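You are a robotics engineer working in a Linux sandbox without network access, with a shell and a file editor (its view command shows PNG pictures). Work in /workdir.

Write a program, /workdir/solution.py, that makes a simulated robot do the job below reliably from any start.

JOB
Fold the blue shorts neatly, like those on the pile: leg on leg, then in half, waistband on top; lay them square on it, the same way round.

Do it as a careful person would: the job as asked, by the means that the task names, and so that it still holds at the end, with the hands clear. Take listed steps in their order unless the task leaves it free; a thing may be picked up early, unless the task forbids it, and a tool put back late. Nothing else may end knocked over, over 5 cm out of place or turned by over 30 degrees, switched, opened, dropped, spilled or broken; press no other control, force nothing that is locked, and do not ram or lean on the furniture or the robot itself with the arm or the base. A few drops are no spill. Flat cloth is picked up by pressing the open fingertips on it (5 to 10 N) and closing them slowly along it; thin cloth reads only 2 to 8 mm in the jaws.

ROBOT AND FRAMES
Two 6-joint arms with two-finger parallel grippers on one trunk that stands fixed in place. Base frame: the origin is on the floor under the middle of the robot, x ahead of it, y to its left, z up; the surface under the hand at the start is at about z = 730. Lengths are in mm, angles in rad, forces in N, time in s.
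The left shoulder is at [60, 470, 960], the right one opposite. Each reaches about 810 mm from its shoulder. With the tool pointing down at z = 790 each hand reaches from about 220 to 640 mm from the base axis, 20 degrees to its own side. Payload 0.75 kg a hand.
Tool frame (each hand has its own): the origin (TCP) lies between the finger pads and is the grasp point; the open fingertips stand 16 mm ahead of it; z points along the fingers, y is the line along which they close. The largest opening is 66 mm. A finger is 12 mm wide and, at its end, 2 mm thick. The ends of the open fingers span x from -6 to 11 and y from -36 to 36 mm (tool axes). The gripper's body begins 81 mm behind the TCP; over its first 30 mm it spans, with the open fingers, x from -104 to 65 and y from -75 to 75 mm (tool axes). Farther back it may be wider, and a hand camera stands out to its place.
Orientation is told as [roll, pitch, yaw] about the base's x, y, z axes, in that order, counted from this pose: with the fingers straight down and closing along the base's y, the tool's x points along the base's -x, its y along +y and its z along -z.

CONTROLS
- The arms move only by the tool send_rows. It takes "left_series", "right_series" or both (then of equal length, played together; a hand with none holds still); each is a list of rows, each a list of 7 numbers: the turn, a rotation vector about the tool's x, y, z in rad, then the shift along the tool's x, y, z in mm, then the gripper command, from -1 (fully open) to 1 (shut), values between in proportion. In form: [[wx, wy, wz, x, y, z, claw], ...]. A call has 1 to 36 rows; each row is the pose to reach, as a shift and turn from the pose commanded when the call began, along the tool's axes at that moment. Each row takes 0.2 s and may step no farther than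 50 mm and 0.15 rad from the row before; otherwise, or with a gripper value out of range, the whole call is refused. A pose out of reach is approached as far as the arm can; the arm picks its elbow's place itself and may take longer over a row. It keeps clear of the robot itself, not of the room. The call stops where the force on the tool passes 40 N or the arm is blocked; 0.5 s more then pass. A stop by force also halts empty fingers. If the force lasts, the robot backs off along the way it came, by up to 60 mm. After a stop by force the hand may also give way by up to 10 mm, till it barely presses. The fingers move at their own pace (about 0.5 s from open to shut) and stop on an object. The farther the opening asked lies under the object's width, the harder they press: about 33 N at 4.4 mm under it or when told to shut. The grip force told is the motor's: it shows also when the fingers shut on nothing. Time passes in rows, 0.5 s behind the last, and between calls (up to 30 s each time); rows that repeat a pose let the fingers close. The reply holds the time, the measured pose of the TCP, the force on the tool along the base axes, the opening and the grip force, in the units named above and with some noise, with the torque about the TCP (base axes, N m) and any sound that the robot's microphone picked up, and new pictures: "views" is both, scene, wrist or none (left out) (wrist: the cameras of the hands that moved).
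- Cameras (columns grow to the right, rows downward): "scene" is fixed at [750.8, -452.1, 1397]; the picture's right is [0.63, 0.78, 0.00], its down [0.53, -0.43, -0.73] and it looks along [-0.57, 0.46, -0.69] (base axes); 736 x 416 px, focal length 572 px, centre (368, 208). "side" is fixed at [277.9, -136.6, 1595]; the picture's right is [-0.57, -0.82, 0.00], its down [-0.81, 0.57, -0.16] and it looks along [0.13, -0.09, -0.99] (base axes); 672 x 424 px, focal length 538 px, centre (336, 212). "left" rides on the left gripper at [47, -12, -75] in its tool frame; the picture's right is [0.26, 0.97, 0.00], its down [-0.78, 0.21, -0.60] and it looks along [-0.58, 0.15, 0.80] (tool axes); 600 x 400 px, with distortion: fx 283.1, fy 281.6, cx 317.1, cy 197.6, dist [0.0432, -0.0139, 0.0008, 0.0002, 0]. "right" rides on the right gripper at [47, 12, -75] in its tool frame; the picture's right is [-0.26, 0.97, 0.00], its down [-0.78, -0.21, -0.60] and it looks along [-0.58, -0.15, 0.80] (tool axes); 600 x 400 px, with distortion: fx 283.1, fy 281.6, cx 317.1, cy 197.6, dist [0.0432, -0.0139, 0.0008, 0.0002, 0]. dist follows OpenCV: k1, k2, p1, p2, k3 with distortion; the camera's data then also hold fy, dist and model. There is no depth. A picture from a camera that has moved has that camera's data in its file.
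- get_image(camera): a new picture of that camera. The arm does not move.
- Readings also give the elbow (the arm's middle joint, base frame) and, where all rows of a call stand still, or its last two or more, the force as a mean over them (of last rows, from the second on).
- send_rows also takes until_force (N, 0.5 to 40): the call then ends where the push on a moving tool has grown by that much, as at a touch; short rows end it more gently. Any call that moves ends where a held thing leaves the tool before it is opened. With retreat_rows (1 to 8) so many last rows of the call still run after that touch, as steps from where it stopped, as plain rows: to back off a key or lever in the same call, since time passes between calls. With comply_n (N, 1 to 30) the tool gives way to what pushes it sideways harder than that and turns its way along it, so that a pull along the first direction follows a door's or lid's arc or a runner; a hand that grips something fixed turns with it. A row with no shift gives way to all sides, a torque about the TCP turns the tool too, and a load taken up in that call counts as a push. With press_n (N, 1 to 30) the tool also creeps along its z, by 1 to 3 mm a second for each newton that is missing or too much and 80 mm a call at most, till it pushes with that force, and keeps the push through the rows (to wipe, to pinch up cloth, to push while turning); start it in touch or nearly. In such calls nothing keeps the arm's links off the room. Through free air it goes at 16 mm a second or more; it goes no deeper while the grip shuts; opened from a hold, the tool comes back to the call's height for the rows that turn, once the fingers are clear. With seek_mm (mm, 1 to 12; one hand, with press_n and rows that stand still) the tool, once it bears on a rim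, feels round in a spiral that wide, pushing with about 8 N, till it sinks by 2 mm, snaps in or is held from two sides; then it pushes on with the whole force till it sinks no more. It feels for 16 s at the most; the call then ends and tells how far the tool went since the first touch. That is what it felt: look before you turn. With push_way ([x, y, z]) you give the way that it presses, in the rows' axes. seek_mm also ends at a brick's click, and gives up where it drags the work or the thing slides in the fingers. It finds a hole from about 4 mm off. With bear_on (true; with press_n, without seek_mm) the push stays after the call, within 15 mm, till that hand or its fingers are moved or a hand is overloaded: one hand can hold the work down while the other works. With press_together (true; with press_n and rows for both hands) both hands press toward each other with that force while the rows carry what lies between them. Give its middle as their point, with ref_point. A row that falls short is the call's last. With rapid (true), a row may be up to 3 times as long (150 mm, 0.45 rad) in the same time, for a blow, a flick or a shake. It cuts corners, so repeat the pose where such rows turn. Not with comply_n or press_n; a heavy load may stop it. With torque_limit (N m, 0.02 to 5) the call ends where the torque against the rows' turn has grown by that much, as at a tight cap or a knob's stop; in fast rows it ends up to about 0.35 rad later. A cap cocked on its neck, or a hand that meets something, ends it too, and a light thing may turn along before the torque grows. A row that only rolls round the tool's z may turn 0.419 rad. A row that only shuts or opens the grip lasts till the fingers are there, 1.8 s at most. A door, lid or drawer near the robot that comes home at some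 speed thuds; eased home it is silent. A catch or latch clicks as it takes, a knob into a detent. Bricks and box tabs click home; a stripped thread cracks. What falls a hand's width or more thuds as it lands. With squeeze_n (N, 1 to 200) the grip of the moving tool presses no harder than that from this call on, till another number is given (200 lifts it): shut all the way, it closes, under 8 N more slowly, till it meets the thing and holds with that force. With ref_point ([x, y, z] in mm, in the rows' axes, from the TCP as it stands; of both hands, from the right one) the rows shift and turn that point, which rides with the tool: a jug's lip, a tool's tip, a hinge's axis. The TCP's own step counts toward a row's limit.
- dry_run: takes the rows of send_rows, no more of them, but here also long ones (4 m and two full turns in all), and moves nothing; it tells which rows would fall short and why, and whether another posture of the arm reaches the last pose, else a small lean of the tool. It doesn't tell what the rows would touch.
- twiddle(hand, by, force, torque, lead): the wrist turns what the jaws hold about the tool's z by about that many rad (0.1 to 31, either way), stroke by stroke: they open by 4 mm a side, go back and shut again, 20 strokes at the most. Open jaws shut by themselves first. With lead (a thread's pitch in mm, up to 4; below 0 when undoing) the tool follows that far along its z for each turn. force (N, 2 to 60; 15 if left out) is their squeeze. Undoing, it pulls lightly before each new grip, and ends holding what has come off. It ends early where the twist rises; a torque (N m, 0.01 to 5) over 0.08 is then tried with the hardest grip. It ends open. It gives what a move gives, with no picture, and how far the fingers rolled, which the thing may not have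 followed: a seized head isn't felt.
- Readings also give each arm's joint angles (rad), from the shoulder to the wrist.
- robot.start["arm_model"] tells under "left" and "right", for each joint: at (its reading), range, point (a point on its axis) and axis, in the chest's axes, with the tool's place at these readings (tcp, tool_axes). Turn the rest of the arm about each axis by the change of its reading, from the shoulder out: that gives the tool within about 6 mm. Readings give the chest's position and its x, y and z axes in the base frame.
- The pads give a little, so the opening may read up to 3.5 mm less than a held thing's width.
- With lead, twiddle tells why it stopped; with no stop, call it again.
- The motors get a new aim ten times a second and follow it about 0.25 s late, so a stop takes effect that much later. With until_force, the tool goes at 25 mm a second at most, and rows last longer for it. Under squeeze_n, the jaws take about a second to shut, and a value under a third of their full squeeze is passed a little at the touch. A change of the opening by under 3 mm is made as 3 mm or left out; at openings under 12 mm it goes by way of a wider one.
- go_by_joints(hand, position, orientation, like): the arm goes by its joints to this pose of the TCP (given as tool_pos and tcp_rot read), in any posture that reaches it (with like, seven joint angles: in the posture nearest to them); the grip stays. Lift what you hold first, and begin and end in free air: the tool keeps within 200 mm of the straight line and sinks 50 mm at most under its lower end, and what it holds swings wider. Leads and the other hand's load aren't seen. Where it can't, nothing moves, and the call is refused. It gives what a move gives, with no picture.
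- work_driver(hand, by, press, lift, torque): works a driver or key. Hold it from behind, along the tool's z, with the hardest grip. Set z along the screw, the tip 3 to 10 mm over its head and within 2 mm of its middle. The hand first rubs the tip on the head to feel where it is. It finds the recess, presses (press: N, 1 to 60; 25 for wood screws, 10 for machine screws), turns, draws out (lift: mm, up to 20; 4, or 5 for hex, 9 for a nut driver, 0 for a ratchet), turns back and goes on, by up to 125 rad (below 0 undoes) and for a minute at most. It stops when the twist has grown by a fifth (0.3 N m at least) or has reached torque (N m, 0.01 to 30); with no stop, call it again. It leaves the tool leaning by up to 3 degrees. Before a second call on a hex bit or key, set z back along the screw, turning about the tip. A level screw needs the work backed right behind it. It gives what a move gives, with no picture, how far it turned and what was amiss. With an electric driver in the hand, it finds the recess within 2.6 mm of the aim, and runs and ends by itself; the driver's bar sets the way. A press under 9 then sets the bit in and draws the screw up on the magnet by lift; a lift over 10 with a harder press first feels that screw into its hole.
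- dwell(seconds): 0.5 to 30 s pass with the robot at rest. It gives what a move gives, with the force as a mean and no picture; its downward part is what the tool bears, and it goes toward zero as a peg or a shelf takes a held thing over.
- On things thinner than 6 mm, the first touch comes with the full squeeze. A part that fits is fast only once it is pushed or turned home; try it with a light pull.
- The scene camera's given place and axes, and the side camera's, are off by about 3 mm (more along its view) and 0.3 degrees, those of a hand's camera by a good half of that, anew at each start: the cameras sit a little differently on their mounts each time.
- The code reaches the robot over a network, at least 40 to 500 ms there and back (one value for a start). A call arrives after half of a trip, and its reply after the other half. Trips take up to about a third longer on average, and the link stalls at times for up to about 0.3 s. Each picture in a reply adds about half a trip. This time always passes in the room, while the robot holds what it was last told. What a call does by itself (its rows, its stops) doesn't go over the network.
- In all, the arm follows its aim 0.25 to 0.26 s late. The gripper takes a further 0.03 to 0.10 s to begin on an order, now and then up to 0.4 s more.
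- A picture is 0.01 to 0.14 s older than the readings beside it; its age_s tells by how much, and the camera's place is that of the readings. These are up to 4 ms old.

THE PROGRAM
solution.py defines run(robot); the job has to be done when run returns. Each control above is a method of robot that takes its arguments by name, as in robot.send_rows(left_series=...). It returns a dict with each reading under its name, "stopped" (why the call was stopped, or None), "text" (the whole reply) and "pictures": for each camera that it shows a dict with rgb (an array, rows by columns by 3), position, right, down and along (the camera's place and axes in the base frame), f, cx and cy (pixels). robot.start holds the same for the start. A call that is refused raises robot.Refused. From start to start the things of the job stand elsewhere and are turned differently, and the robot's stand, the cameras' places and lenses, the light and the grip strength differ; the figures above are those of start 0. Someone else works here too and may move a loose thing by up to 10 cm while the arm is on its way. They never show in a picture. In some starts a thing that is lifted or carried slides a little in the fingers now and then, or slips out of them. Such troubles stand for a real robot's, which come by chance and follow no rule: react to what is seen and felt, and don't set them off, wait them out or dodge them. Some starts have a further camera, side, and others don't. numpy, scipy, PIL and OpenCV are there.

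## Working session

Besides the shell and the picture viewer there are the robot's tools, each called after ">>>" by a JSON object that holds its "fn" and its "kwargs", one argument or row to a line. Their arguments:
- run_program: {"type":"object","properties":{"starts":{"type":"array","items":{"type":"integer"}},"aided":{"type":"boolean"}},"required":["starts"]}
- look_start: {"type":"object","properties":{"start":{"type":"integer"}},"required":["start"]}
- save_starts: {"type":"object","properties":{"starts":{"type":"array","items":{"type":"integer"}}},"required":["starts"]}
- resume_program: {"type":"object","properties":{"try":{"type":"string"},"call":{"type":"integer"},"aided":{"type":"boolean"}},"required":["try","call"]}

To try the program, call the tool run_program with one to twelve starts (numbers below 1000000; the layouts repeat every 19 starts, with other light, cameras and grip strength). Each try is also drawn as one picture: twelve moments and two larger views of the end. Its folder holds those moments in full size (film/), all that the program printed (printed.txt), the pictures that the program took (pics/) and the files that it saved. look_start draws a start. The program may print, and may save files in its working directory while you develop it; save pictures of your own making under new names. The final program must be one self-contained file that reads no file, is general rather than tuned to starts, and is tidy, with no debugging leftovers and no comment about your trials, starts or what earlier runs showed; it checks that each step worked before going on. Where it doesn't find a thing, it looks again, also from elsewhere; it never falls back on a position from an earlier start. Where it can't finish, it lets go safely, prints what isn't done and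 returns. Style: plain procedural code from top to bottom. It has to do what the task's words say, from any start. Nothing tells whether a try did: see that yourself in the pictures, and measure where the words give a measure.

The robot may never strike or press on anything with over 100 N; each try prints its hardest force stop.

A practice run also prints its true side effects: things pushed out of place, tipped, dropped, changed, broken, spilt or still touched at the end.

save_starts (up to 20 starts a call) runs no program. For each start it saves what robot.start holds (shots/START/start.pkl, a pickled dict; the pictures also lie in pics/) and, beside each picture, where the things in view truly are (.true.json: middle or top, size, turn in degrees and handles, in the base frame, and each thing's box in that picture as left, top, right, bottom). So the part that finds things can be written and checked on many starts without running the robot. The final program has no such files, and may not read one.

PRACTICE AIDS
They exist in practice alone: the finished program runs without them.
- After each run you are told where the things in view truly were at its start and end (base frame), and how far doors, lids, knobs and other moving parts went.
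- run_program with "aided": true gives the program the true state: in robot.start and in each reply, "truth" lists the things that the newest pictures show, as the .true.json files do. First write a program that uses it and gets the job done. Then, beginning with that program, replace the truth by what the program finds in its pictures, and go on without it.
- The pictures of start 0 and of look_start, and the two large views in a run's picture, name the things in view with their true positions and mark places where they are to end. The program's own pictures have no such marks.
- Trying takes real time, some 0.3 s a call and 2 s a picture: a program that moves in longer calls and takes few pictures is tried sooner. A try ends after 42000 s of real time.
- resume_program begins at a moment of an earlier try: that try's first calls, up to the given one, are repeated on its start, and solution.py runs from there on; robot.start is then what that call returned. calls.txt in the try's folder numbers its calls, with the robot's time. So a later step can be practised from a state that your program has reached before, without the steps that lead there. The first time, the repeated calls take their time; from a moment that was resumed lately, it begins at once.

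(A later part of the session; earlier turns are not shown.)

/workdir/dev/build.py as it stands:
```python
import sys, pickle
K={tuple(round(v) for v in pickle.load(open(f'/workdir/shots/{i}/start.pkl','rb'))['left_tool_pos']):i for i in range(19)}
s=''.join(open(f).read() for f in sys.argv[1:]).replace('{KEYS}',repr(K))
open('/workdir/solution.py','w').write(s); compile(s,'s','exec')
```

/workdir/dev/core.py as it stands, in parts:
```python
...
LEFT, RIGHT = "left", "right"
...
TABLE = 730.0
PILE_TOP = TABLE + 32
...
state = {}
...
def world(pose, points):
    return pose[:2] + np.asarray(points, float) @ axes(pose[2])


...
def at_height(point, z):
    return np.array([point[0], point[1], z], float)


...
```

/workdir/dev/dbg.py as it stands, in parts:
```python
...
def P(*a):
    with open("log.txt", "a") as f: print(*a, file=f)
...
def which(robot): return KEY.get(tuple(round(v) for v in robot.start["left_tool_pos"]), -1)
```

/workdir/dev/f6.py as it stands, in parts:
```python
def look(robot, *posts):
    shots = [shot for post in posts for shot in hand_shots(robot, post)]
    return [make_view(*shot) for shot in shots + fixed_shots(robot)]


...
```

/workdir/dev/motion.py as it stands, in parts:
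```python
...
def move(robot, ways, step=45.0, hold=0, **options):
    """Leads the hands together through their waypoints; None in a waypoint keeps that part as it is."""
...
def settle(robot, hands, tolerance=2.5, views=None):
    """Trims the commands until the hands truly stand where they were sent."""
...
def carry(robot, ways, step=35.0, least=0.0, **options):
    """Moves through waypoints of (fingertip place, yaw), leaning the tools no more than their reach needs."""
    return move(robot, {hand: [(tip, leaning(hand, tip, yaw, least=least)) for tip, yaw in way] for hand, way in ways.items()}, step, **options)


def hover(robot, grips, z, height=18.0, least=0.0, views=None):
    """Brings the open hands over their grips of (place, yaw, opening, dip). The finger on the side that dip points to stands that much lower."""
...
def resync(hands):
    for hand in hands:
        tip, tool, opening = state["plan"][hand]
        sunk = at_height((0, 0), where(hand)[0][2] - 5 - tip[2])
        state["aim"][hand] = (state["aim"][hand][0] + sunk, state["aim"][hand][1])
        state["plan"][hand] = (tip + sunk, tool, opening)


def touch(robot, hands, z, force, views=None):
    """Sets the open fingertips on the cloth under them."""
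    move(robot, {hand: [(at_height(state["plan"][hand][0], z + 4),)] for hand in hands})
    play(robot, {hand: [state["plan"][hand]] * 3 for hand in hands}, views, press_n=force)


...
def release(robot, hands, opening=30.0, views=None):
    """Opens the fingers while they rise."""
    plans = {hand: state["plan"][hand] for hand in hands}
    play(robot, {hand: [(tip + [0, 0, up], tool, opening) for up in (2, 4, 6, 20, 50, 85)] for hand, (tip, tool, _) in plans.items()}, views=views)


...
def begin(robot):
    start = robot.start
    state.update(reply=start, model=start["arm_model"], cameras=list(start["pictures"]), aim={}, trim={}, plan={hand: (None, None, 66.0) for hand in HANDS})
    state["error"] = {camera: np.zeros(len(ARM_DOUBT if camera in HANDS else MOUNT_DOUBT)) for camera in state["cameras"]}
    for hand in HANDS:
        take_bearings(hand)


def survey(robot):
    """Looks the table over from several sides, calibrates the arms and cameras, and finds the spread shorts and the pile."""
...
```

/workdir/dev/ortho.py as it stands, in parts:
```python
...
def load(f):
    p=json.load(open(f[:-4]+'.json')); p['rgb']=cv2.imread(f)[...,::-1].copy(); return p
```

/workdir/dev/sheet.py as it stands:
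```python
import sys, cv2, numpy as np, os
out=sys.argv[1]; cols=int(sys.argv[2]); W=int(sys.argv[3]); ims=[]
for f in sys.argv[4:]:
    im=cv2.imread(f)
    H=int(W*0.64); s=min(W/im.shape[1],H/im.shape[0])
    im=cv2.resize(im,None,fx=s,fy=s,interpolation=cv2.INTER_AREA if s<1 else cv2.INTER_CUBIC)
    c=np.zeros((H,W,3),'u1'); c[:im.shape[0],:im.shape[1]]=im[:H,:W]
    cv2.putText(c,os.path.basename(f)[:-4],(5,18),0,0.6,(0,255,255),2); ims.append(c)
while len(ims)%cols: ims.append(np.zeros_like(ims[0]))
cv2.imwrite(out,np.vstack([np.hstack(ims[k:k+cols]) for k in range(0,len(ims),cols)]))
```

View /workdir/pics/s.png

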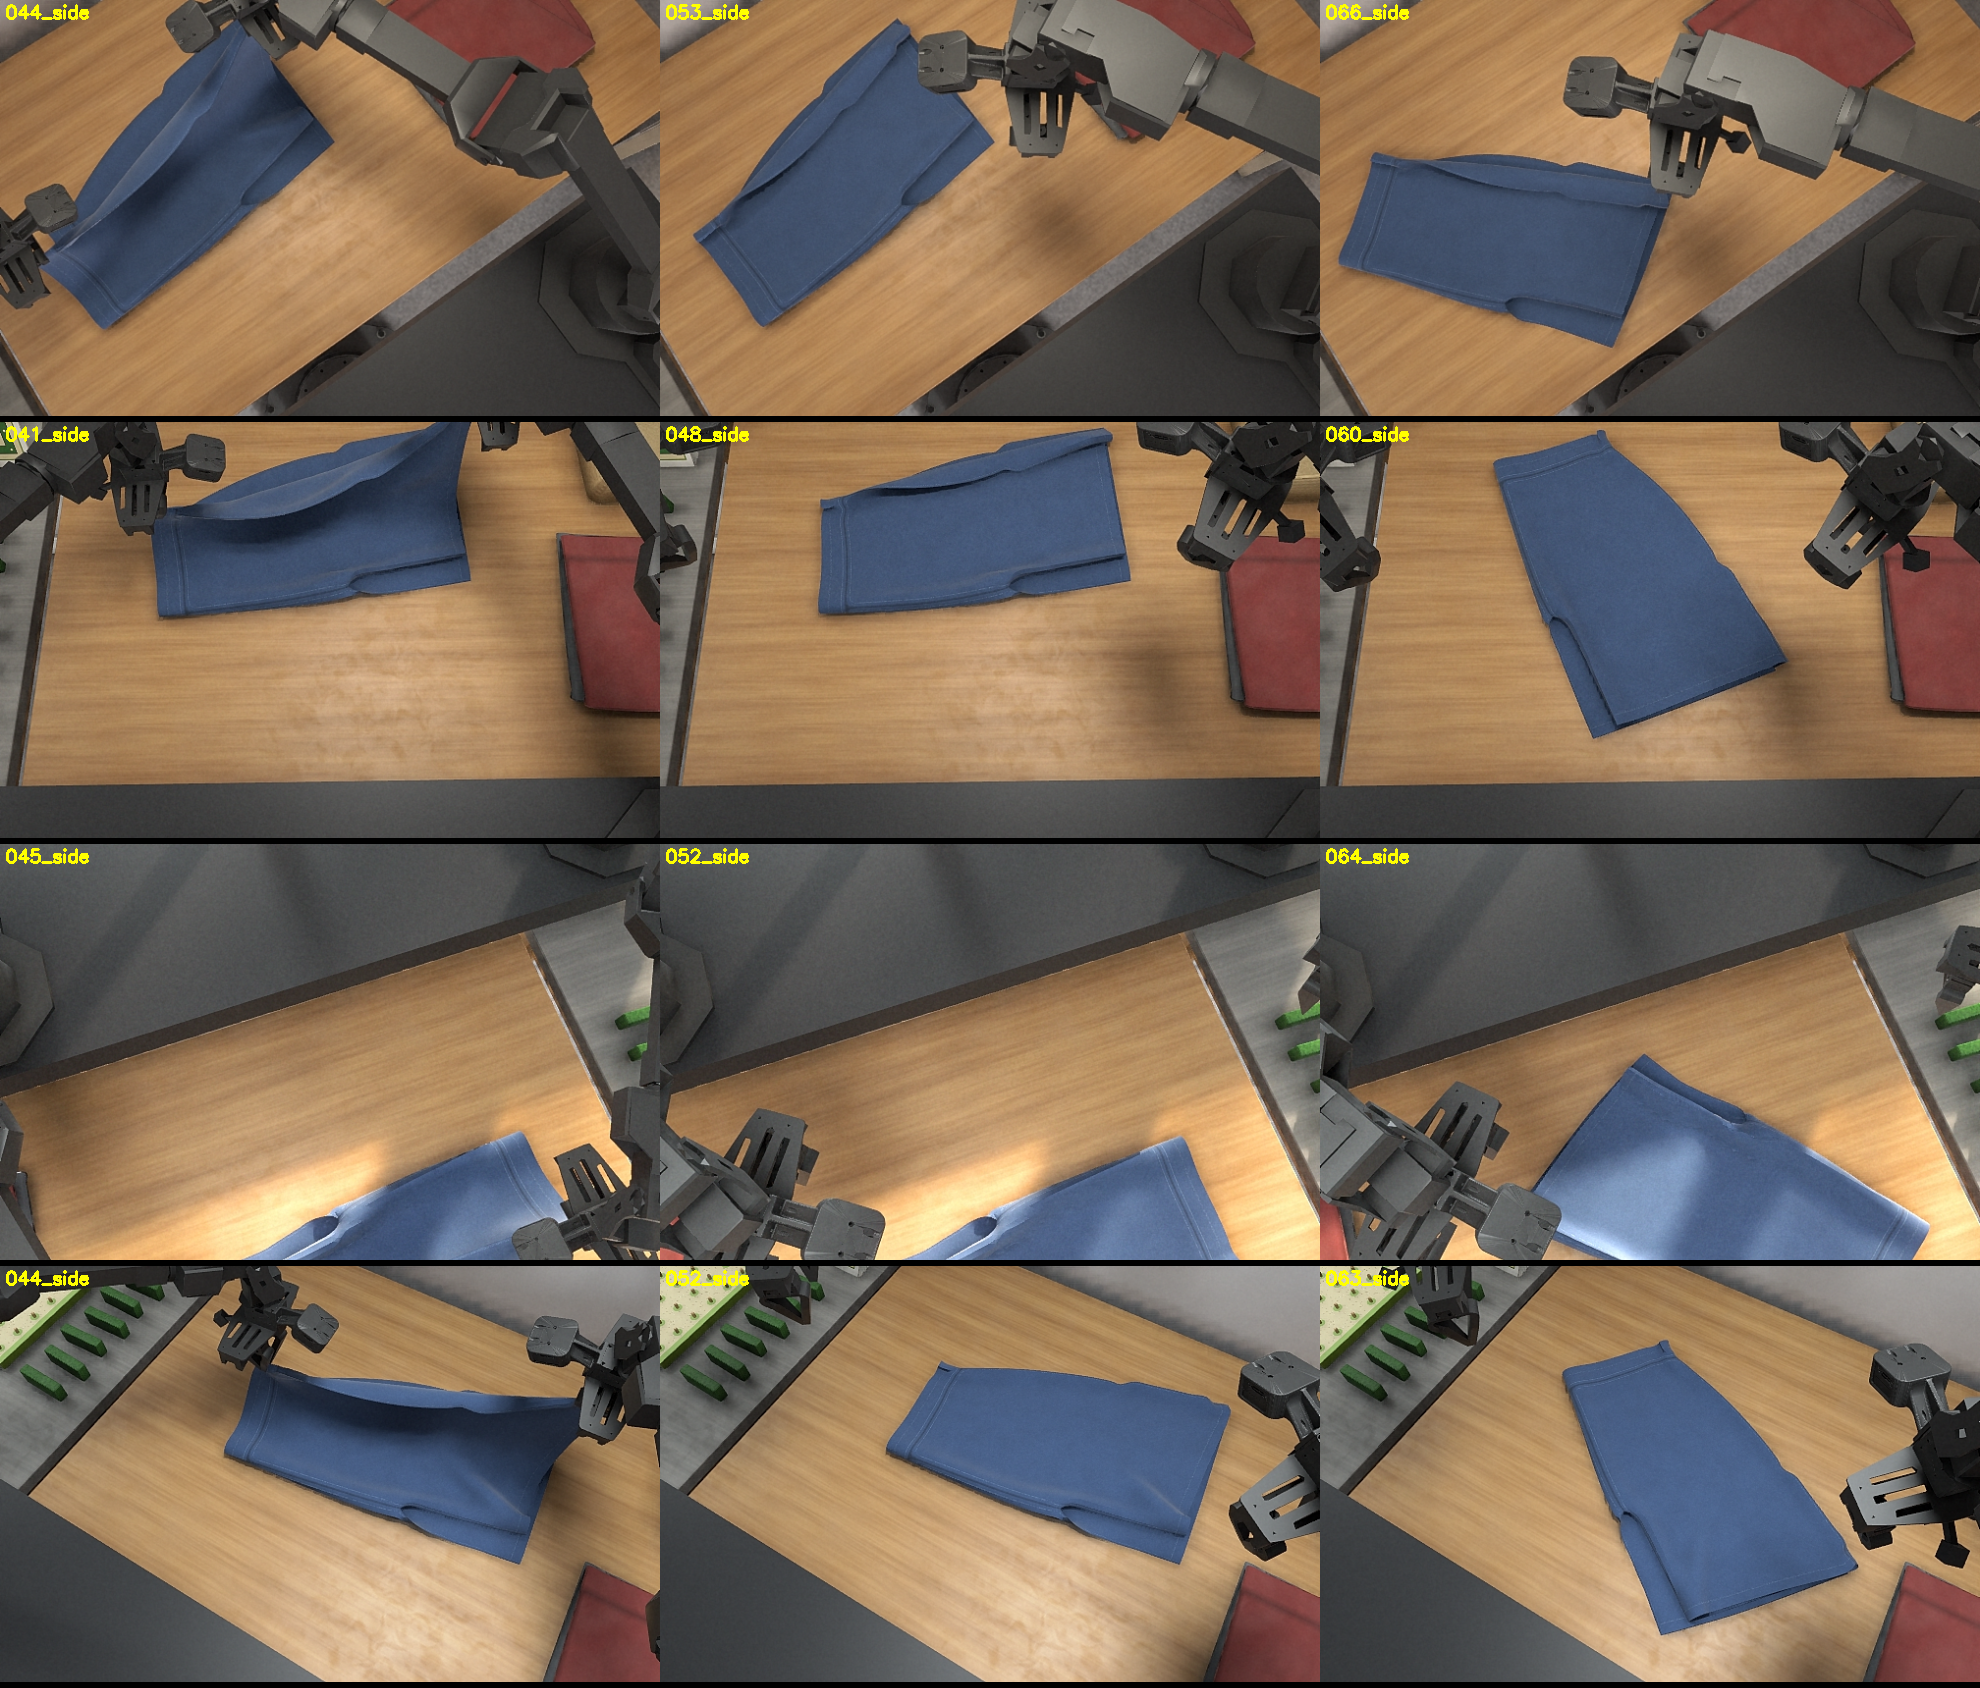

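```bash
cd /workdir && python dev/sheet.py pics/s.png 4 500 runs/016_start15/pics/{070_left,071_left,070_right,071_right,073_scene,073_right,073_left,063_scene}.png runs/016_start3/pics/{063_left,065_left,063_right,065_right,067_scene,067_right,067_left,059_scene}.png runs/016_start4/pics/07{1,2}_{left,right}.png $(ls runs/016_start14/pics/*right.png | tail -3 | head -2) $(ls runs/016_start14/pics/*left.png | tail -3 | head -2)
```

```text
(no output)
```

View /workdir/pics/s.png

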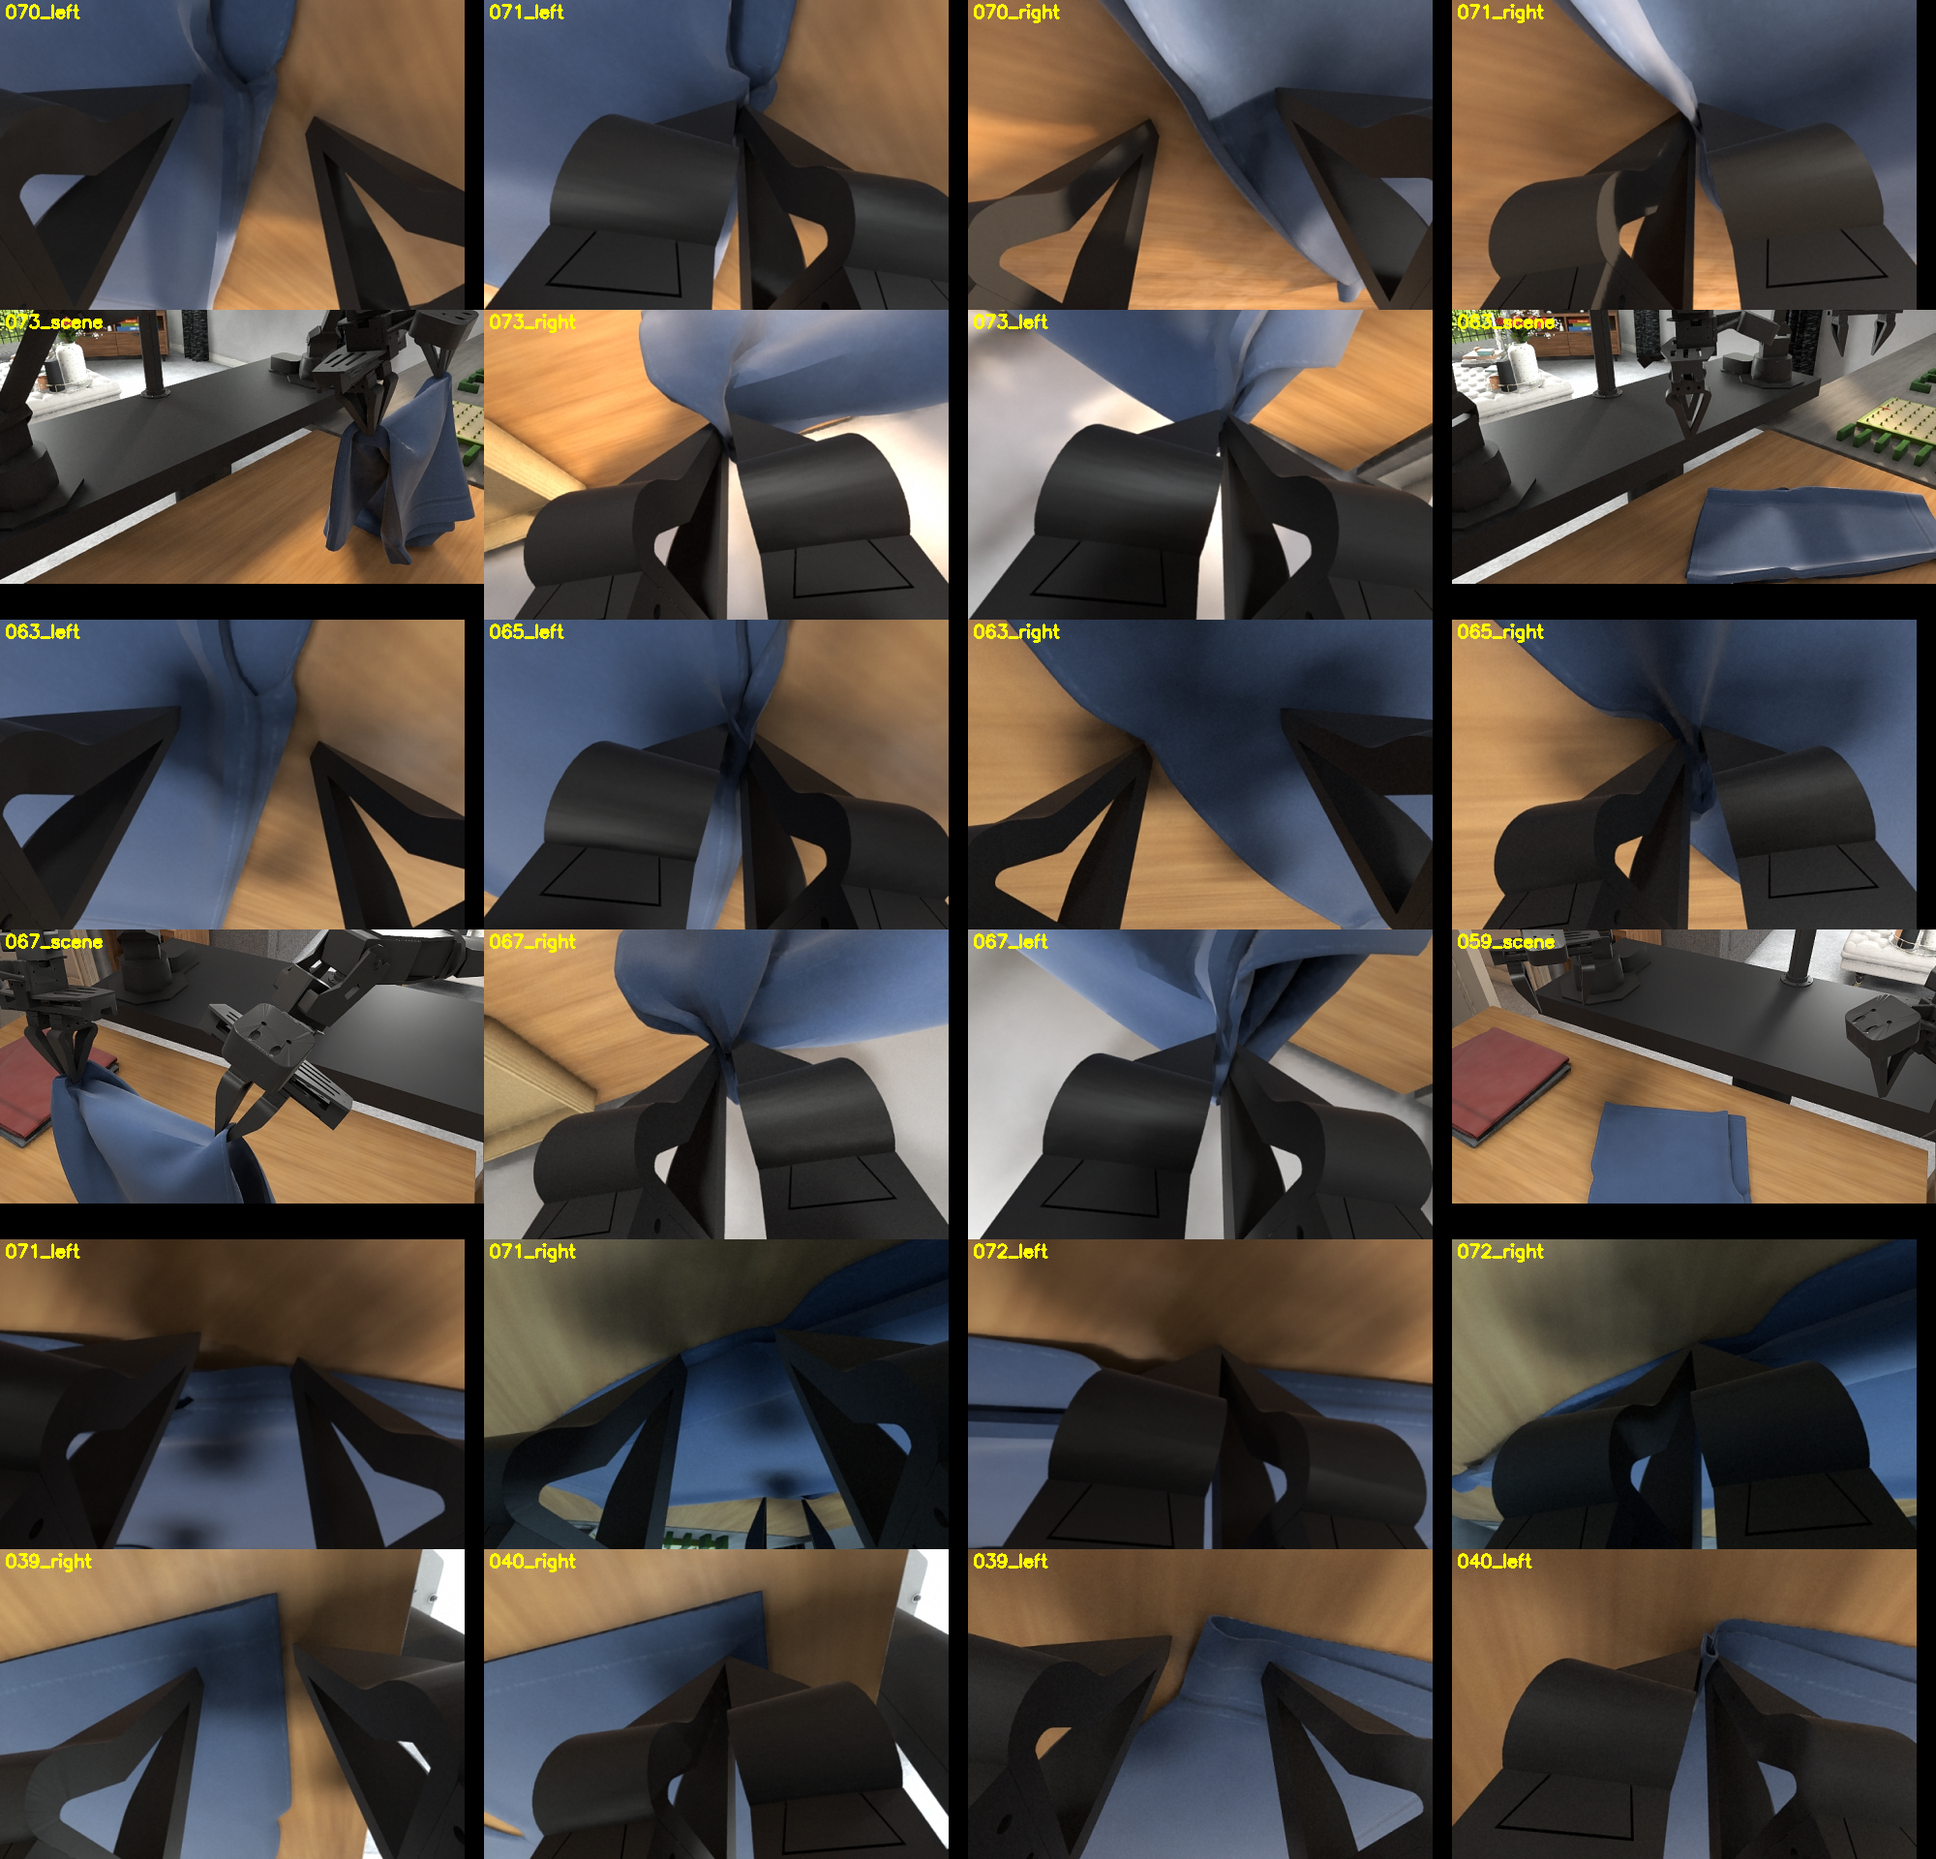

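```bash
cd /workdir && for k in 4 1 3 0 15 8; do echo == $k; head -1 runs/012_start$k/log.txt | cut -c1-250; sed -n '/KEEP halved/,+16p' runs/012_start$k/log.txt | cut -c1-200; done
```

```text
== 4
{'hip': 250, 'W': (500, 110), 'up': 35, 'open': 56.0, 'dip': 3.0, 'force': 10, 'side': 0, 'tilt': 0.17, 'spot': (260, 10, 0.45), 'grip': 0, 'lift': 55}
KEEP halved after call 35
[36] play t=72.6 real=3797 | l [490 112 750] d=[-1  5 -3] tilt=14 roll=-3.0 Fz=1.5 w=56.6/0 | r [492 -51 747] d=[-1 -2 -6] tilt=14 roll=-2.9 Fz=2.3 w=57.0/0
[37] play t=73.8 real=3958 | l [491 106 752] d=[ 1 -1 -1] tilt=15 roll=-2.5 Fz=1.7 w=56.6/0 | r [494 -48 750] d=[ 0  1 -3] tilt=15 roll=-2.6 Fz=2.2 w=57.0/0
      T [[284, 367, 733], [147, -189, 610], [505, -52, 734], [501, -23, 760]] neck [499 115 752] top 769.0
[38] play t=75.2 real=4113 | r [493 -48 736] d=[ 0  1 -3] tilt=14 roll=-2.9 Fz=4.0 w=57.0/1
      T [[284, 367, 733], [147, -189, 610], [505, -52, 734], [495, -32, 763]] neck [499 114 751] top 770.0
[39] play t=76.8 real=4336 | r [496 -45 732] d=[ 3  4 -7] tilt=15 roll=-2.4 Fz=9.9 w=57.4/0
      T [[284, 367, 733], [145, -189, 611], [506, -49, 735], [495, -32, 764]] neck [499 116 751] top 769.0
[40] play t=79.2 real=4668 | r [496 -41 732] d=[ 2  8 -7] tilt=16 roll=-2.3 Fz=11.0 w=8.4/33
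      T [[280, 366, 734], [136, -190, 628], [497, -43, 735], [498, -30, 775]] neck [509 125 751] top 775.0
[41] play t=80.6 real=4849 | l [493 105 741] d=[ 2 -2  2] tilt=15 roll=-2.1 Fz=2.8 w=56.6/0
      T [[280, 366, 734], [137, -190, 628], [497, -43, 735], [498, -30, 776]] neck [508 126 749] top 776.0
[42] play t=82.3 real=5096 | l [494 103 736] d=[ 4 -4 -3] tilt=16 roll=-1.9 Fz=13.5 w=57.0/1
      T [[280, 366, 734], [136, -190, 628], [497, -43, 735], [498, -30, 776]] neck [507 125 748] top 776.0
[43] play t=84.3 real=5443 | l [497 100 737] d=[ 6 -7 -2] tilt=16 roll=-1.4 Fz=10.3 w=5.7/22
      T [[278, 367, 732], [141, -170, 625], [497, -43, 735], [499, -30, 776]] neck [495 120 748] top 776.0
[44] play t=87.2 real=5906 | l [473  99 922] d=[ -3  -1 -28] tilt=24 roll=17.0 Fz=-5.9 w=5.3/21 | r [475 -40 917] d=[ -1   1 -33] tilt=24 roll=16.2 Fz=-4.5 w=8.0/31
== 1
{'hip': 250, 'W': (500, 110), 'up': 90, 'open': 64.0, 'dip': 3.0, 'force': 13, 'side': 0, 'tilt': 0.0, 'spot': (250, 60, 0.0), 'grip': 118, 'lift': 100}
KEEP halved after call 35
[36] play t=57.4 real=2892 | l [489 243 908] d=[-87  49 155] tilt=5 roll=-0.6 Fz=-0.8 w=63.4/0 | r [ 508 -168  919] d=[-119 -214  166] tilt=20 roll=14.3 Fz=-0.7 w=66.0/0
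      TEXT right hand out of reach, approached as far as the arm can: row 8 (row 8: the arm is stretched; short by 20.0 mm and 0.122 rad)
FAILED a move ended early: out of reach
== 3
{'hip': 250, 'W': (495, 80), 'up': 90, 'open': 56.0, 'dip': 3.0, 'force': 10, 'side': 1, 'tilt': 0.25, 'spot': (270, 10, 0.35), 'grip': 50, 'lift': 60}
KEEP halved after call 36
[37] play t=58.5 real=3503 | l [484  88 750] d=[-7  7 -3] tilt=15 roll=-4.9 Fz=2.9 w=57.0/0 | r [499 -83 752] d=[ 1 -5 -1] tilt=14 roll=1.5 Fz=3.9 w=56.1/0
      T [[333, 327, 732], [265, -286, 734], [516, -94, 733], [519, -74, 756]] neck [507  66 745] top 774.0
[38] play t=59.5 real=3610 | l [490  81 753] d=[-1  0  0] tilt=15 roll=-3.1 Fz=1.8 w=57.0/0 | r [502 -78 752] d=[ 3  0 -1] tilt=15 roll=3.0 Fz=0.9 w=56.1/0
      T [[333, 327, 732], [265, -286, 734], [516, -94, 733], [520, -74, 756]] neck [507  66 745] top 774.0
[39] play t=60.5 real=3845 | l [490  80 753] d=[0 0 0] tilt=15 roll=-3.0 Fz=2.0 w=57.0/0 | r [500 -80 749] d=[ 1 -1 -4] tilt=15 roll=2.9 Fz=0.9 w=56.1/0
      T [[333, 327, 732], [265, -286, 734], [516, -94, 733], [519, -73, 757]] neck [507  66 745] top 774.0
[40] play t=61.5 real=3966 | r [500 -79 741] d=[2 0 2] tilt=15 roll=3.3 Fz=3.2 w=56.1/0
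      T [[333, 327, 732], [265, -286, 734], [516, -94, 734], [520, -71, 755]] neck [507  66 745] top 774.0
[41] play t=62.9 real=4156 | r [502 -76 737] d=[ 4  2 -2] tilt=16 roll=3.9 Fz=13.3 w=55.8/0
      T [[333, 327, 732], [265, -286, 734], [519, -92, 734], [522, -69, 754]] neck [507  67 745] top 774.0
[42] play t=64.8 real=4416 | r [504 -74 738] d=[ 6  4 -1] tilt=16 roll=4.3 Fz=9.5 w=6.3/23
      T [[340, 325, 732], [265, -286, 734], [516, -78, 735], [520, -69, 759]] neck [513  58 744] top 774.0
[43] play t=65.8 real=4569 | l [491  80 740] d=[0 0 1] tilt=15 roll=-2.9 Fz=2.9 w=57.0/0
      T [[340, 325, 732], [265, -286, 734], [516, -78, 735], [520, -69, 759]] neck [513  58 743] top 774.0
[44] play t=67.2 real=4772 | l [493  79 734] d=[ 3 -2 -5] tilt=15 roll=-2.5 Fz=12.9 w=56.1/0
      T [[341, 325, 732], [265, -286, 734], [516, -78, 735], [520, -69, 759]] neck [513  58 742] top 774.0
== 0
{'hip': 250, 'W': (490, 70), 'up': 90, 'open': 48.0, 'dip': 3.0, 'force': 8, 'side': 0, 'tilt': 0.17, 'spot': (300, 20, 0.3), 'grip': 0, 'lift': 55}
KEEP halved after call 37
[38] play t=74.5 real=3906 | l [492  88 747] d=[ 2  7 -6] tilt=14 roll=-3.6 Fz=2.9 w=47.5/0 | r [500 -79 747] d=[ 2 -3 -6] tilt=14 roll=-2.5 Fz=2.3 w=47.5/0
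      T [[301, 278, 732], [315, -273, 736], [506, -92, 734], [491, -80, 758]] neck [499  78 744] top 775.0
[39] play t=75.7 real=4048 | l [491  82 749] d=[ 0  1 -4] tilt=15 roll=-3.8 Fz=2.1 w=47.5/0 | r [499 -74 751] d=[ 1  1 -2] tilt=15 roll=-3.4 Fz=2.2 w=47.5/0
      T [[301, 278, 732], [315, -273, 736], [506, -92, 735], [491, -72, 760]] neck [499  78 744] top 775.0
[40] play t=76.9 real=4190 | r [499 -73 742] d=[1 3 3] tilt=15 roll=-3.1 Fz=2.7 w=47.5/0
      T [[301, 278, 732], [315, -273, 736], [506, -92, 734], [489, -75, 755]] neck [499  78 743] top 775.0
[41] play t=78.5 real=4398 | r [499 -71 735] d=[ 1  4 -4] tilt=15 roll=-3.0 Fz=8.6 w=47.9/0
      T [[301, 278, 732], [315, -273, 736], [506, -92, 735], [486, -75, 751]] neck [499  78 743] top 775.0
[42] play t=79.9 real=4629 | r [499 -69 735] d=[ 1  6 -4] tilt=15 roll=-2.7 Fz=9.4 w=3.2/33
      T [[301, 278, 732], [315, -273, 735], [520, -88, 736], [496, -78, 753]] neck [504  85 743] top 775.0
[43] play t=81.3 real=4850 | l [492  80 739] d=[ 1 -1  0] tilt=15 roll=-3.7 Fz=4.0 w=47.5/0
      T [[301, 278, 732], [315, -273, 735], [520, -88, 736], [496, -78, 753]] neck [503  85 739] top 775.0
[44] play t=82.9 real=5111 | l [494  78 737] d=[ 3 -3 -2] tilt=15 roll=-3.1 Fz=10.7 w=47.9/1
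      T [[301, 278, 732], [315, -273, 735], [520, -88, 736], [496, -78, 753]] neck [505  81 737] top 774.0
[45] play t=88.8 real=6103 | l [497  75 737] d=[ 6 -5 -2] tilt=16 roll=-2.5 Fz=10.7 w=3.2/11
      T [[314, 275, 732], [315, -273, 735], [520, -88, 736], [496, -78, 753]] neck [491  75 738] top 774.0
== 15
{'hip': 250, 'W': (490, 70), 'up': 50, 'open': 64.0, 'dip': 5.0, 'force': 10, 'side': 0, 'tilt': 0.17, 'spot': (260, 10, 0.0), 'grip': 110, 'lift': 70}
KEEP halved after call 36
[37] play t=69.8 real=3831 | l [496  85 752] d=[10 15 -1] tilt=12 roll=-4.5 Fz=1.1 w=66.0/0 | r [510 -91 753] d=[ 5 -6  0] tilt=13 roll=-4.7 Fz=1.5 w=66.0/0
      T [[292, 307, 732], [238, -294, 734], [526, -100, 734], [513, -92, 758]] neck [505  74 748] top 781.0
[38] play t=71.0 real=3965 | l [487  71 745] d=[ 0  1 -8] tilt=15 roll=-4.8 Fz=-0.4 w=66.0/0 | r [504 -85 743] d=[  0   0 -10] tilt=15 roll=-4.9 Fz=0.1 w=66.0/0
      T [[292, 307, 732], [238, -294, 734], [526, -100, 734], [511, -88, 759]] neck [504  74 750] top 781.0
[39] play t=72.1 real=4089 | l [485  70 745] d=[-2  0 -8] tilt=15 roll=-4.7 Fz=-2.1 w=66.0/0 | r [501 -87 739] d=[ -4  -2 -14] tilt=15 roll=-5.4 Fz=-2.7 w=66.0/0
      T [[292, 307, 732], [238, -294, 734], [526, -100, 735], [507, -90, 764]] neck [504  74 750] top 781.0
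[40] play t=73.3 real=4220 | r [504 -84 740] d=[0 1 1] tilt=15 roll=-4.6 Fz=1.4 w=66.0/0
      T [[292, 307, 732], [238, -294, 734], [526, -100, 734], [512, -89, 759]] neck [504  74 750] top 781.0
[41] play t=74.9 real=4441 | r [507 -82 734] d=[ 2  3 -5] tilt=16 roll=-3.7 Fz=6.6 w=66.0/0
      T [[292, 307, 732], [238, -294, 734], [526, -99, 735], [513, -87, 756]] neck [504  74 750] top 781.0
[42] play t=77.3 real=4819 | r [509 -76 737] d=[ 5  9 -2] tilt=16 roll=-2.9 Fz=11.2 w=9.0/33
      T [[292, 307, 732], [239, -295, 733], [518, -85, 746], [519, -81, 760]] neck [507  83 749] top 780.0
[43] play t=78.5 real=5000 | l [488  67 745] d=[ 1 -3  6] tilt=15 roll=-3.7 Fz=1.8 w=66.0/0
      T [[292, 307, 732], [239, -295, 733], [518, -85, 746], [519, -81, 760]] neck [507  82 749] top 780.0
[44] play t=80.1 real=5241 | l [488  67 731] d=[ 1 -3 -8] tilt=15 roll=-3.7 Fz=3.7 w=66.0/0
      T [[292, 307, 732], [239, -295, 733], [519, -85, 746], [519, -81, 760]] neck [506  82 747] top 780.0
== 8
{'hip': 250, 'W': (495, 80), 'up': 90, 'open': 64.0, 'dip': 5.0, 'force': 8, 'side': 1, 'tilt': 0.1, 'spot': (250, 30, 0.6), 'grip': 0, 'lift': 55}
KEEP halved after call 36
[37] play t=62.5 real=3489 | l [481  78 755] d=[-12  -1   2] tilt=16 roll=-5.4 Fz=2.1 w=65.6/0 | r [496 -75 751] d=[-2  1 -2] tilt=15 roll=4.3 Fz=1.8 w=65.9/0
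      T [[303, 315, 732], [270, -279, 735], [511, -96, 734], [512, -76, 756]] neck [510  77 748] top 777.0
[38] play t=63.6 real=3579 | l [492  76 754] d=[-1 -3  1] tilt=15 roll=-3.9 Fz=1.6 w=65.6/0 | r [498 -76 752] d=[ 0  0 -1] tilt=15 roll=4.6 Fz=1.5 w=65.9/0
      T [[303, 315, 732], [270, -279, 735], [511, -96, 734], [512, -77, 756]] neck [510  77 748] top 777.0
[39] play t=64.7 real=3736 | l [493  78 753] d=[ 0 -1  0] tilt=15 roll=-4.5 Fz=1.8 w=65.6/0 | r [500 -76 752] d=[ 2 -1 -1] tilt=15 roll=4.5 Fz=1.1 w=65.9/0
      T [[303, 315, 732], [270, -279, 735], [511, -96, 734], [512, -77, 757]] neck [510  77 748] top 777.0
[40] play t=65.8 real=3898 | r [500 -76 740] d=[2 0 1] tilt=15 roll=4.5 Fz=2.3 w=65.9/0
      T [[303, 315, 732], [270, -279, 735], [511, -96, 734], [513, -75, 754]] neck [510  77 748] top 777.0
[41] play t=67.2 real=4055 | r [502 -74 737] d=[ 4  2 -2] tilt=16 roll=5.1 Fz=8.0 w=65.9/0
      T [[303, 315, 732], [270, -279, 735], [513, -94, 734], [517, -74, 752]] neck [510  78 748] top 777.0
[42] play t=69.2 real=4313 | r [504 -71 739] d=[6 5 0] tilt=16 roll=5.6 Fz=8.7 w=7.3/27
      T [[327, 308, 732], [270, -279, 734], [513, -75, 742], [515, -69, 767]] neck [516  64 746] top 776.0
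[43] play t=70.3 real=4534 | l [494  78 743] d=[ 1 -1  4] tilt=15 roll=-4.6 Fz=2.6 w=65.6/0
[44] play t=71.8 real=4821 | l [494  79 736] d=[ 1  0 -3] tilt=15 roll=-4.8 Fz=11.4 w=64.8/0
      T [[327, 308, 732], [270, -279, 734], [513, -75, 742], [515, -69, 767]] neck [516  64 745] top 776.0
[45] play t=73.2 real=5066 | l [497  78 735] d=[ 4 -2 -4] tilt=15 roll=-4.1 Fz=9.1 w=2.4/33
```

```bash
cd /workdir && python - <<'E'
import json
for t in json.load(open('shots/4/pics/000_side.true.json'))['things']: print(t)
E
cat > dev/e12.py <<'E'


def things(tag):
    P(tag, [(t["name"], t.get("centre"), t.get("turn_deg", t.get("yaw"))) for t in state["reply"].get("truth", []) if "folded" in t["name"]])


def run(robot):
    k = which(robot); begin(robot)
    try:
        shorts, pile = survey(robot)
        if k in (15, 2):
            yaw = pile[2] + np.pi / 2
            start = world(pile, (130, -345))
            carry(robot, {RIGHT: [(at_height(start, 860), yaw)]}); move(robot, {RIGHT: [(at_height(start, TABLE + 8), None, 66.0)]}, hold=1); settle(robot, [RIGHT])
            for n in (-310, -290, -270):
                move(robot, {RIGHT: [(at_height(world(pile, (130, n)), TABLE + 8),)]}, 10, hold=2, views="both", until_force=15); things(n); P(state["reply"]["right_force"])
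        else:
            hover(robot, {RIGHT: (world(pile, (130, -150)), pile[2] + np.pi / 2, 66.0, np.zeros(2))}, PILE_TOP)
            touch(robot, [RIGHT], PILE_TOP, 8); touch(robot, [RIGHT], PILE_TOP, 8)
            move(robot, {RIGHT: [(at_height(world(pile, (130, -180)), PILE_TOP + 4),)]}, 10, hold=2, views="both", press_n=8); things("slid"); P(state["reply"]["right_force"])
            resync([RIGHT])
        release(robot, [RIGHT], 66.0)
        look(robot, {RIGHT: ((max(pile[0] + 60, 320), pile[1] - 100, 1080), 0.0, 0.0)})
    except Failed as why:
        P("FAILED", why)
E
python dev/build.py dev/core.py dev/motion.py dev/dbg.py dev/f6.py dev/e12.py
```

```text
{'name': 'blue shorts', 'centre': [428.0, 40.0, 733.0], 'corners': [[190.0, 357.0, 736.0], [190.0, -277.0, 736.0], [670.0, -158.0, 737.0], [669.0, 235.0, 740.0]], 'top_z': 748.0, 'own_corners': [[190.0, 357.0, 736.0], [190.0, -277.0, 736.0], [670.0, -158.0, 737.0], [669.0, 235.0, 740.0]], 'lies_open': 1.0, 'neck': [670.0, 40.0, 732.0], 'box': [95, 32, 553, 346]}
{'name': 'folded red shorts', 'centre': [373.0, -480.0, 754.0], 'size': [317.0, 278.0, 16.0], 'yaw': -88.0, 'tilt': 0, 'foot_top_z': [746.0, 762.0], 'box': [572, 159, 672, 314]}
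{'name': 'folded grey shorts', 'centre': [366.0, -481.0, 738.0], 'size': [317.0, 278.0, 16.0], 'yaw': -90.0, 'tilt': 0, 'foot_top_z': [727.0, 748.0], 'box': [564, 168, 594, 306]}
```

>>> {"fn": "run_program", "kwargs": {
  "starts": [15,2,16,0],
  "aided": true
}}

```text
start 15: the program ran to its end; ended at 36 s after 17 calls; force stops 0; side effects: none; picture: runs/017_start15/film.png
truly, at the start (base frame, mm): blue shorts middle [428.0, -110.0, 733.0], its own corners (two of the hem, then the upper outer ends) [[190.0, 207.0, 736.0], [190.0, -427.0, 736.0], [670.0, -308.0, 737.0], [669.0, 85.0, 740.0]], the middle of its top edge [670.0, -110.0, 732.0], 100% lying open; folded red shorts middle [398.0, -656.0, 754.0], turned -91.0 degrees; folded grey shorts middle [389.0, -656.0, 738.0], turned -93.0 degrees
truly, at the end (base frame, mm): blue shorts middle [428.0, -110.0, 733.0], its own corners (two of the hem, then the upper outer ends) [[190.0, 207.0, 736.0], [190.0, -427.0, 736.0], [670.0, -308.0, 737.0], [669.0, 85.0, 740.0]], the middle of its top edge [670.0, -110.0, 732.0], 100% lying open; folded red shorts middle [392.0, -596.0, 754.0], turned -89.0 degrees; folded grey shorts middle [386.0, -610.0, 738.0], turned -92.0 degrees; short hedge middle [355.0, 445.0, 746.0], turned -92.0 degrees; short hedge middle [407.0, 440.0, 746.0], turned -93.0 degrees; short hedge middle [459.0, 450.0, 746.0], turned -88.0 degrees; short hedge middle [511.0, 442.0, 746.0], turned -88.0 degrees

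start 2: the program ran to its end; ended at 32 s after 17 calls; force stops 0; side effects: none; picture: runs/017_start2/film.png
truly, at the start (base frame, mm): blue shorts middle [428.0, -110.0, 733.0], its own corners (two of the hem, then the upper outer ends) [[190.0, 207.0, 736.0], [190.0, -427.0, 736.0], [670.0, -308.0, 737.0], [669.0, 85.0, 740.0]], the middle of its top edge [670.0, -110.0, 732.0], 100% lying open; folded red shorts middle [383.0, -641.0, 754.0], turned -90.0 degrees; folded grey shorts middle [375.0, -642.0, 738.0], turned -93.0 degrees
truly, at the end (base frame, mm): blue shorts middle [428.0, -110.0, 733.0], its own corners (two of the hem, then the upper outer ends) [[190.0, 207.0, 736.0], [190.0, -427.0, 736.0], [670.0, -308.0, 737.0], [669.0, 85.0, 740.0]], the middle of its top edge [670.0, -110.0, 732.0], 100% lying open; folded red shorts middle [375.0, -586.0, 754.0], turned -87.0 degrees; folded grey shorts middle [370.0, -598.0, 738.0], turned -91.0 degrees; short hedge middle [355.0, 445.0, 746.0], turned -92.0 degrees; short hedge middle [407.0, 440.0, 746.0], turned -93.0 degrees; short hedge middle [459.0, 450.0, 746.0], turned -88.0 degrees; short hedge middle [511.0, 442.0, 746.0], turned -88.0 degrees

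start 16: the program ran to its end; ended at 30 s after 18 calls; force stops 0; side effects: none; picture: runs/017_start16/film.png
truly, at the start (base frame, mm): blue shorts middle [428.0, -110.0, 733.0], its own corners (two of the hem, then the upper outer ends) [[190.0, 207.0, 736.0], [190.0, -427.0, 736.0], [670.0, -308.0, 737.0], [669.0, 85.0, 740.0]], the middle of its top edge [670.0, -110.0, 732.0], 100% lying open
truly, at the end (base frame, mm): blue shorts middle [428.0, -110.0, 733.0], its own corners (two of the hem, then the upper outer ends) [[190.0, 207.0, 736.0], [190.0, -427.0, 736.0], [670.0, -308.0, 737.0], [669.0, 85.0, 740.0]], the middle of its top edge [670.0, -110.0, 732.0], 100% lying open; folded red shorts middle [434.0, -681.0, 754.0], turned -85.0 degrees; folded grey shorts middle [427.0, -680.0, 738.0], turned -87.0 degrees; short hedge middle [355.0, 445.0, 746.0], turned -92.0 degrees; short hedge middle [407.0, 440.0, 746.0], turned -93.0 degrees; short hedge middle [459.0, 450.0, 746.0], turned -88.0 degrees; short hedge middle [511.0, 442.0, 746.0], turned -88.0 degrees

start 0: the program ran to its end; ended at 36 s after 18 calls; force stops 0; side effects: none; picture: runs/017_start0/film.png
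truly, at the start (base frame, mm): blue shorts middle [478.0, -110.0, 733.0], its own corners (two of the hem, then the upper outer ends) [[240.0, 207.0, 736.0], [240.0, -427.0, 736.0], [720.0, -308.0, 737.0], [719.0, 85.0, 740.0]], the middle of its top edge [720.0, -110.0, 732.0], 100% lying open; folded red shorts middle [492.0, -614.0, 754.0], turned -86.0 degrees; folded grey shorts middle [485.0, -614.0, 738.0], turned -89.0 degrees
truly, at the end (base frame, mm): blue shorts middle [478.0, -110.0, 733.0], its own corners (two of the hem, then the upper outer ends) [[240.0, 207.0, 736.0], [240.0, -427.0, 736.0], [720.0, -308.0, 737.0], [719.0, 85.0, 740.0]], the middle of its top edge [720.0, -110.0, 732.0], 100% lying open; folded red shorts middle [496.0, -635.0, 754.0], turned -84.0 degrees; folded grey shorts middle [489.0, -633.0, 738.0], turned -86.0 degrees; short hedge middle [405.0, 445.0, 746.0], turned -92.0 degrees; short hedge middle [457.0, 440.0, 746.0], turned -93.0 degrees; short hedge middle [509.0, 450.0, 746.0], turned -88.0 degrees
```

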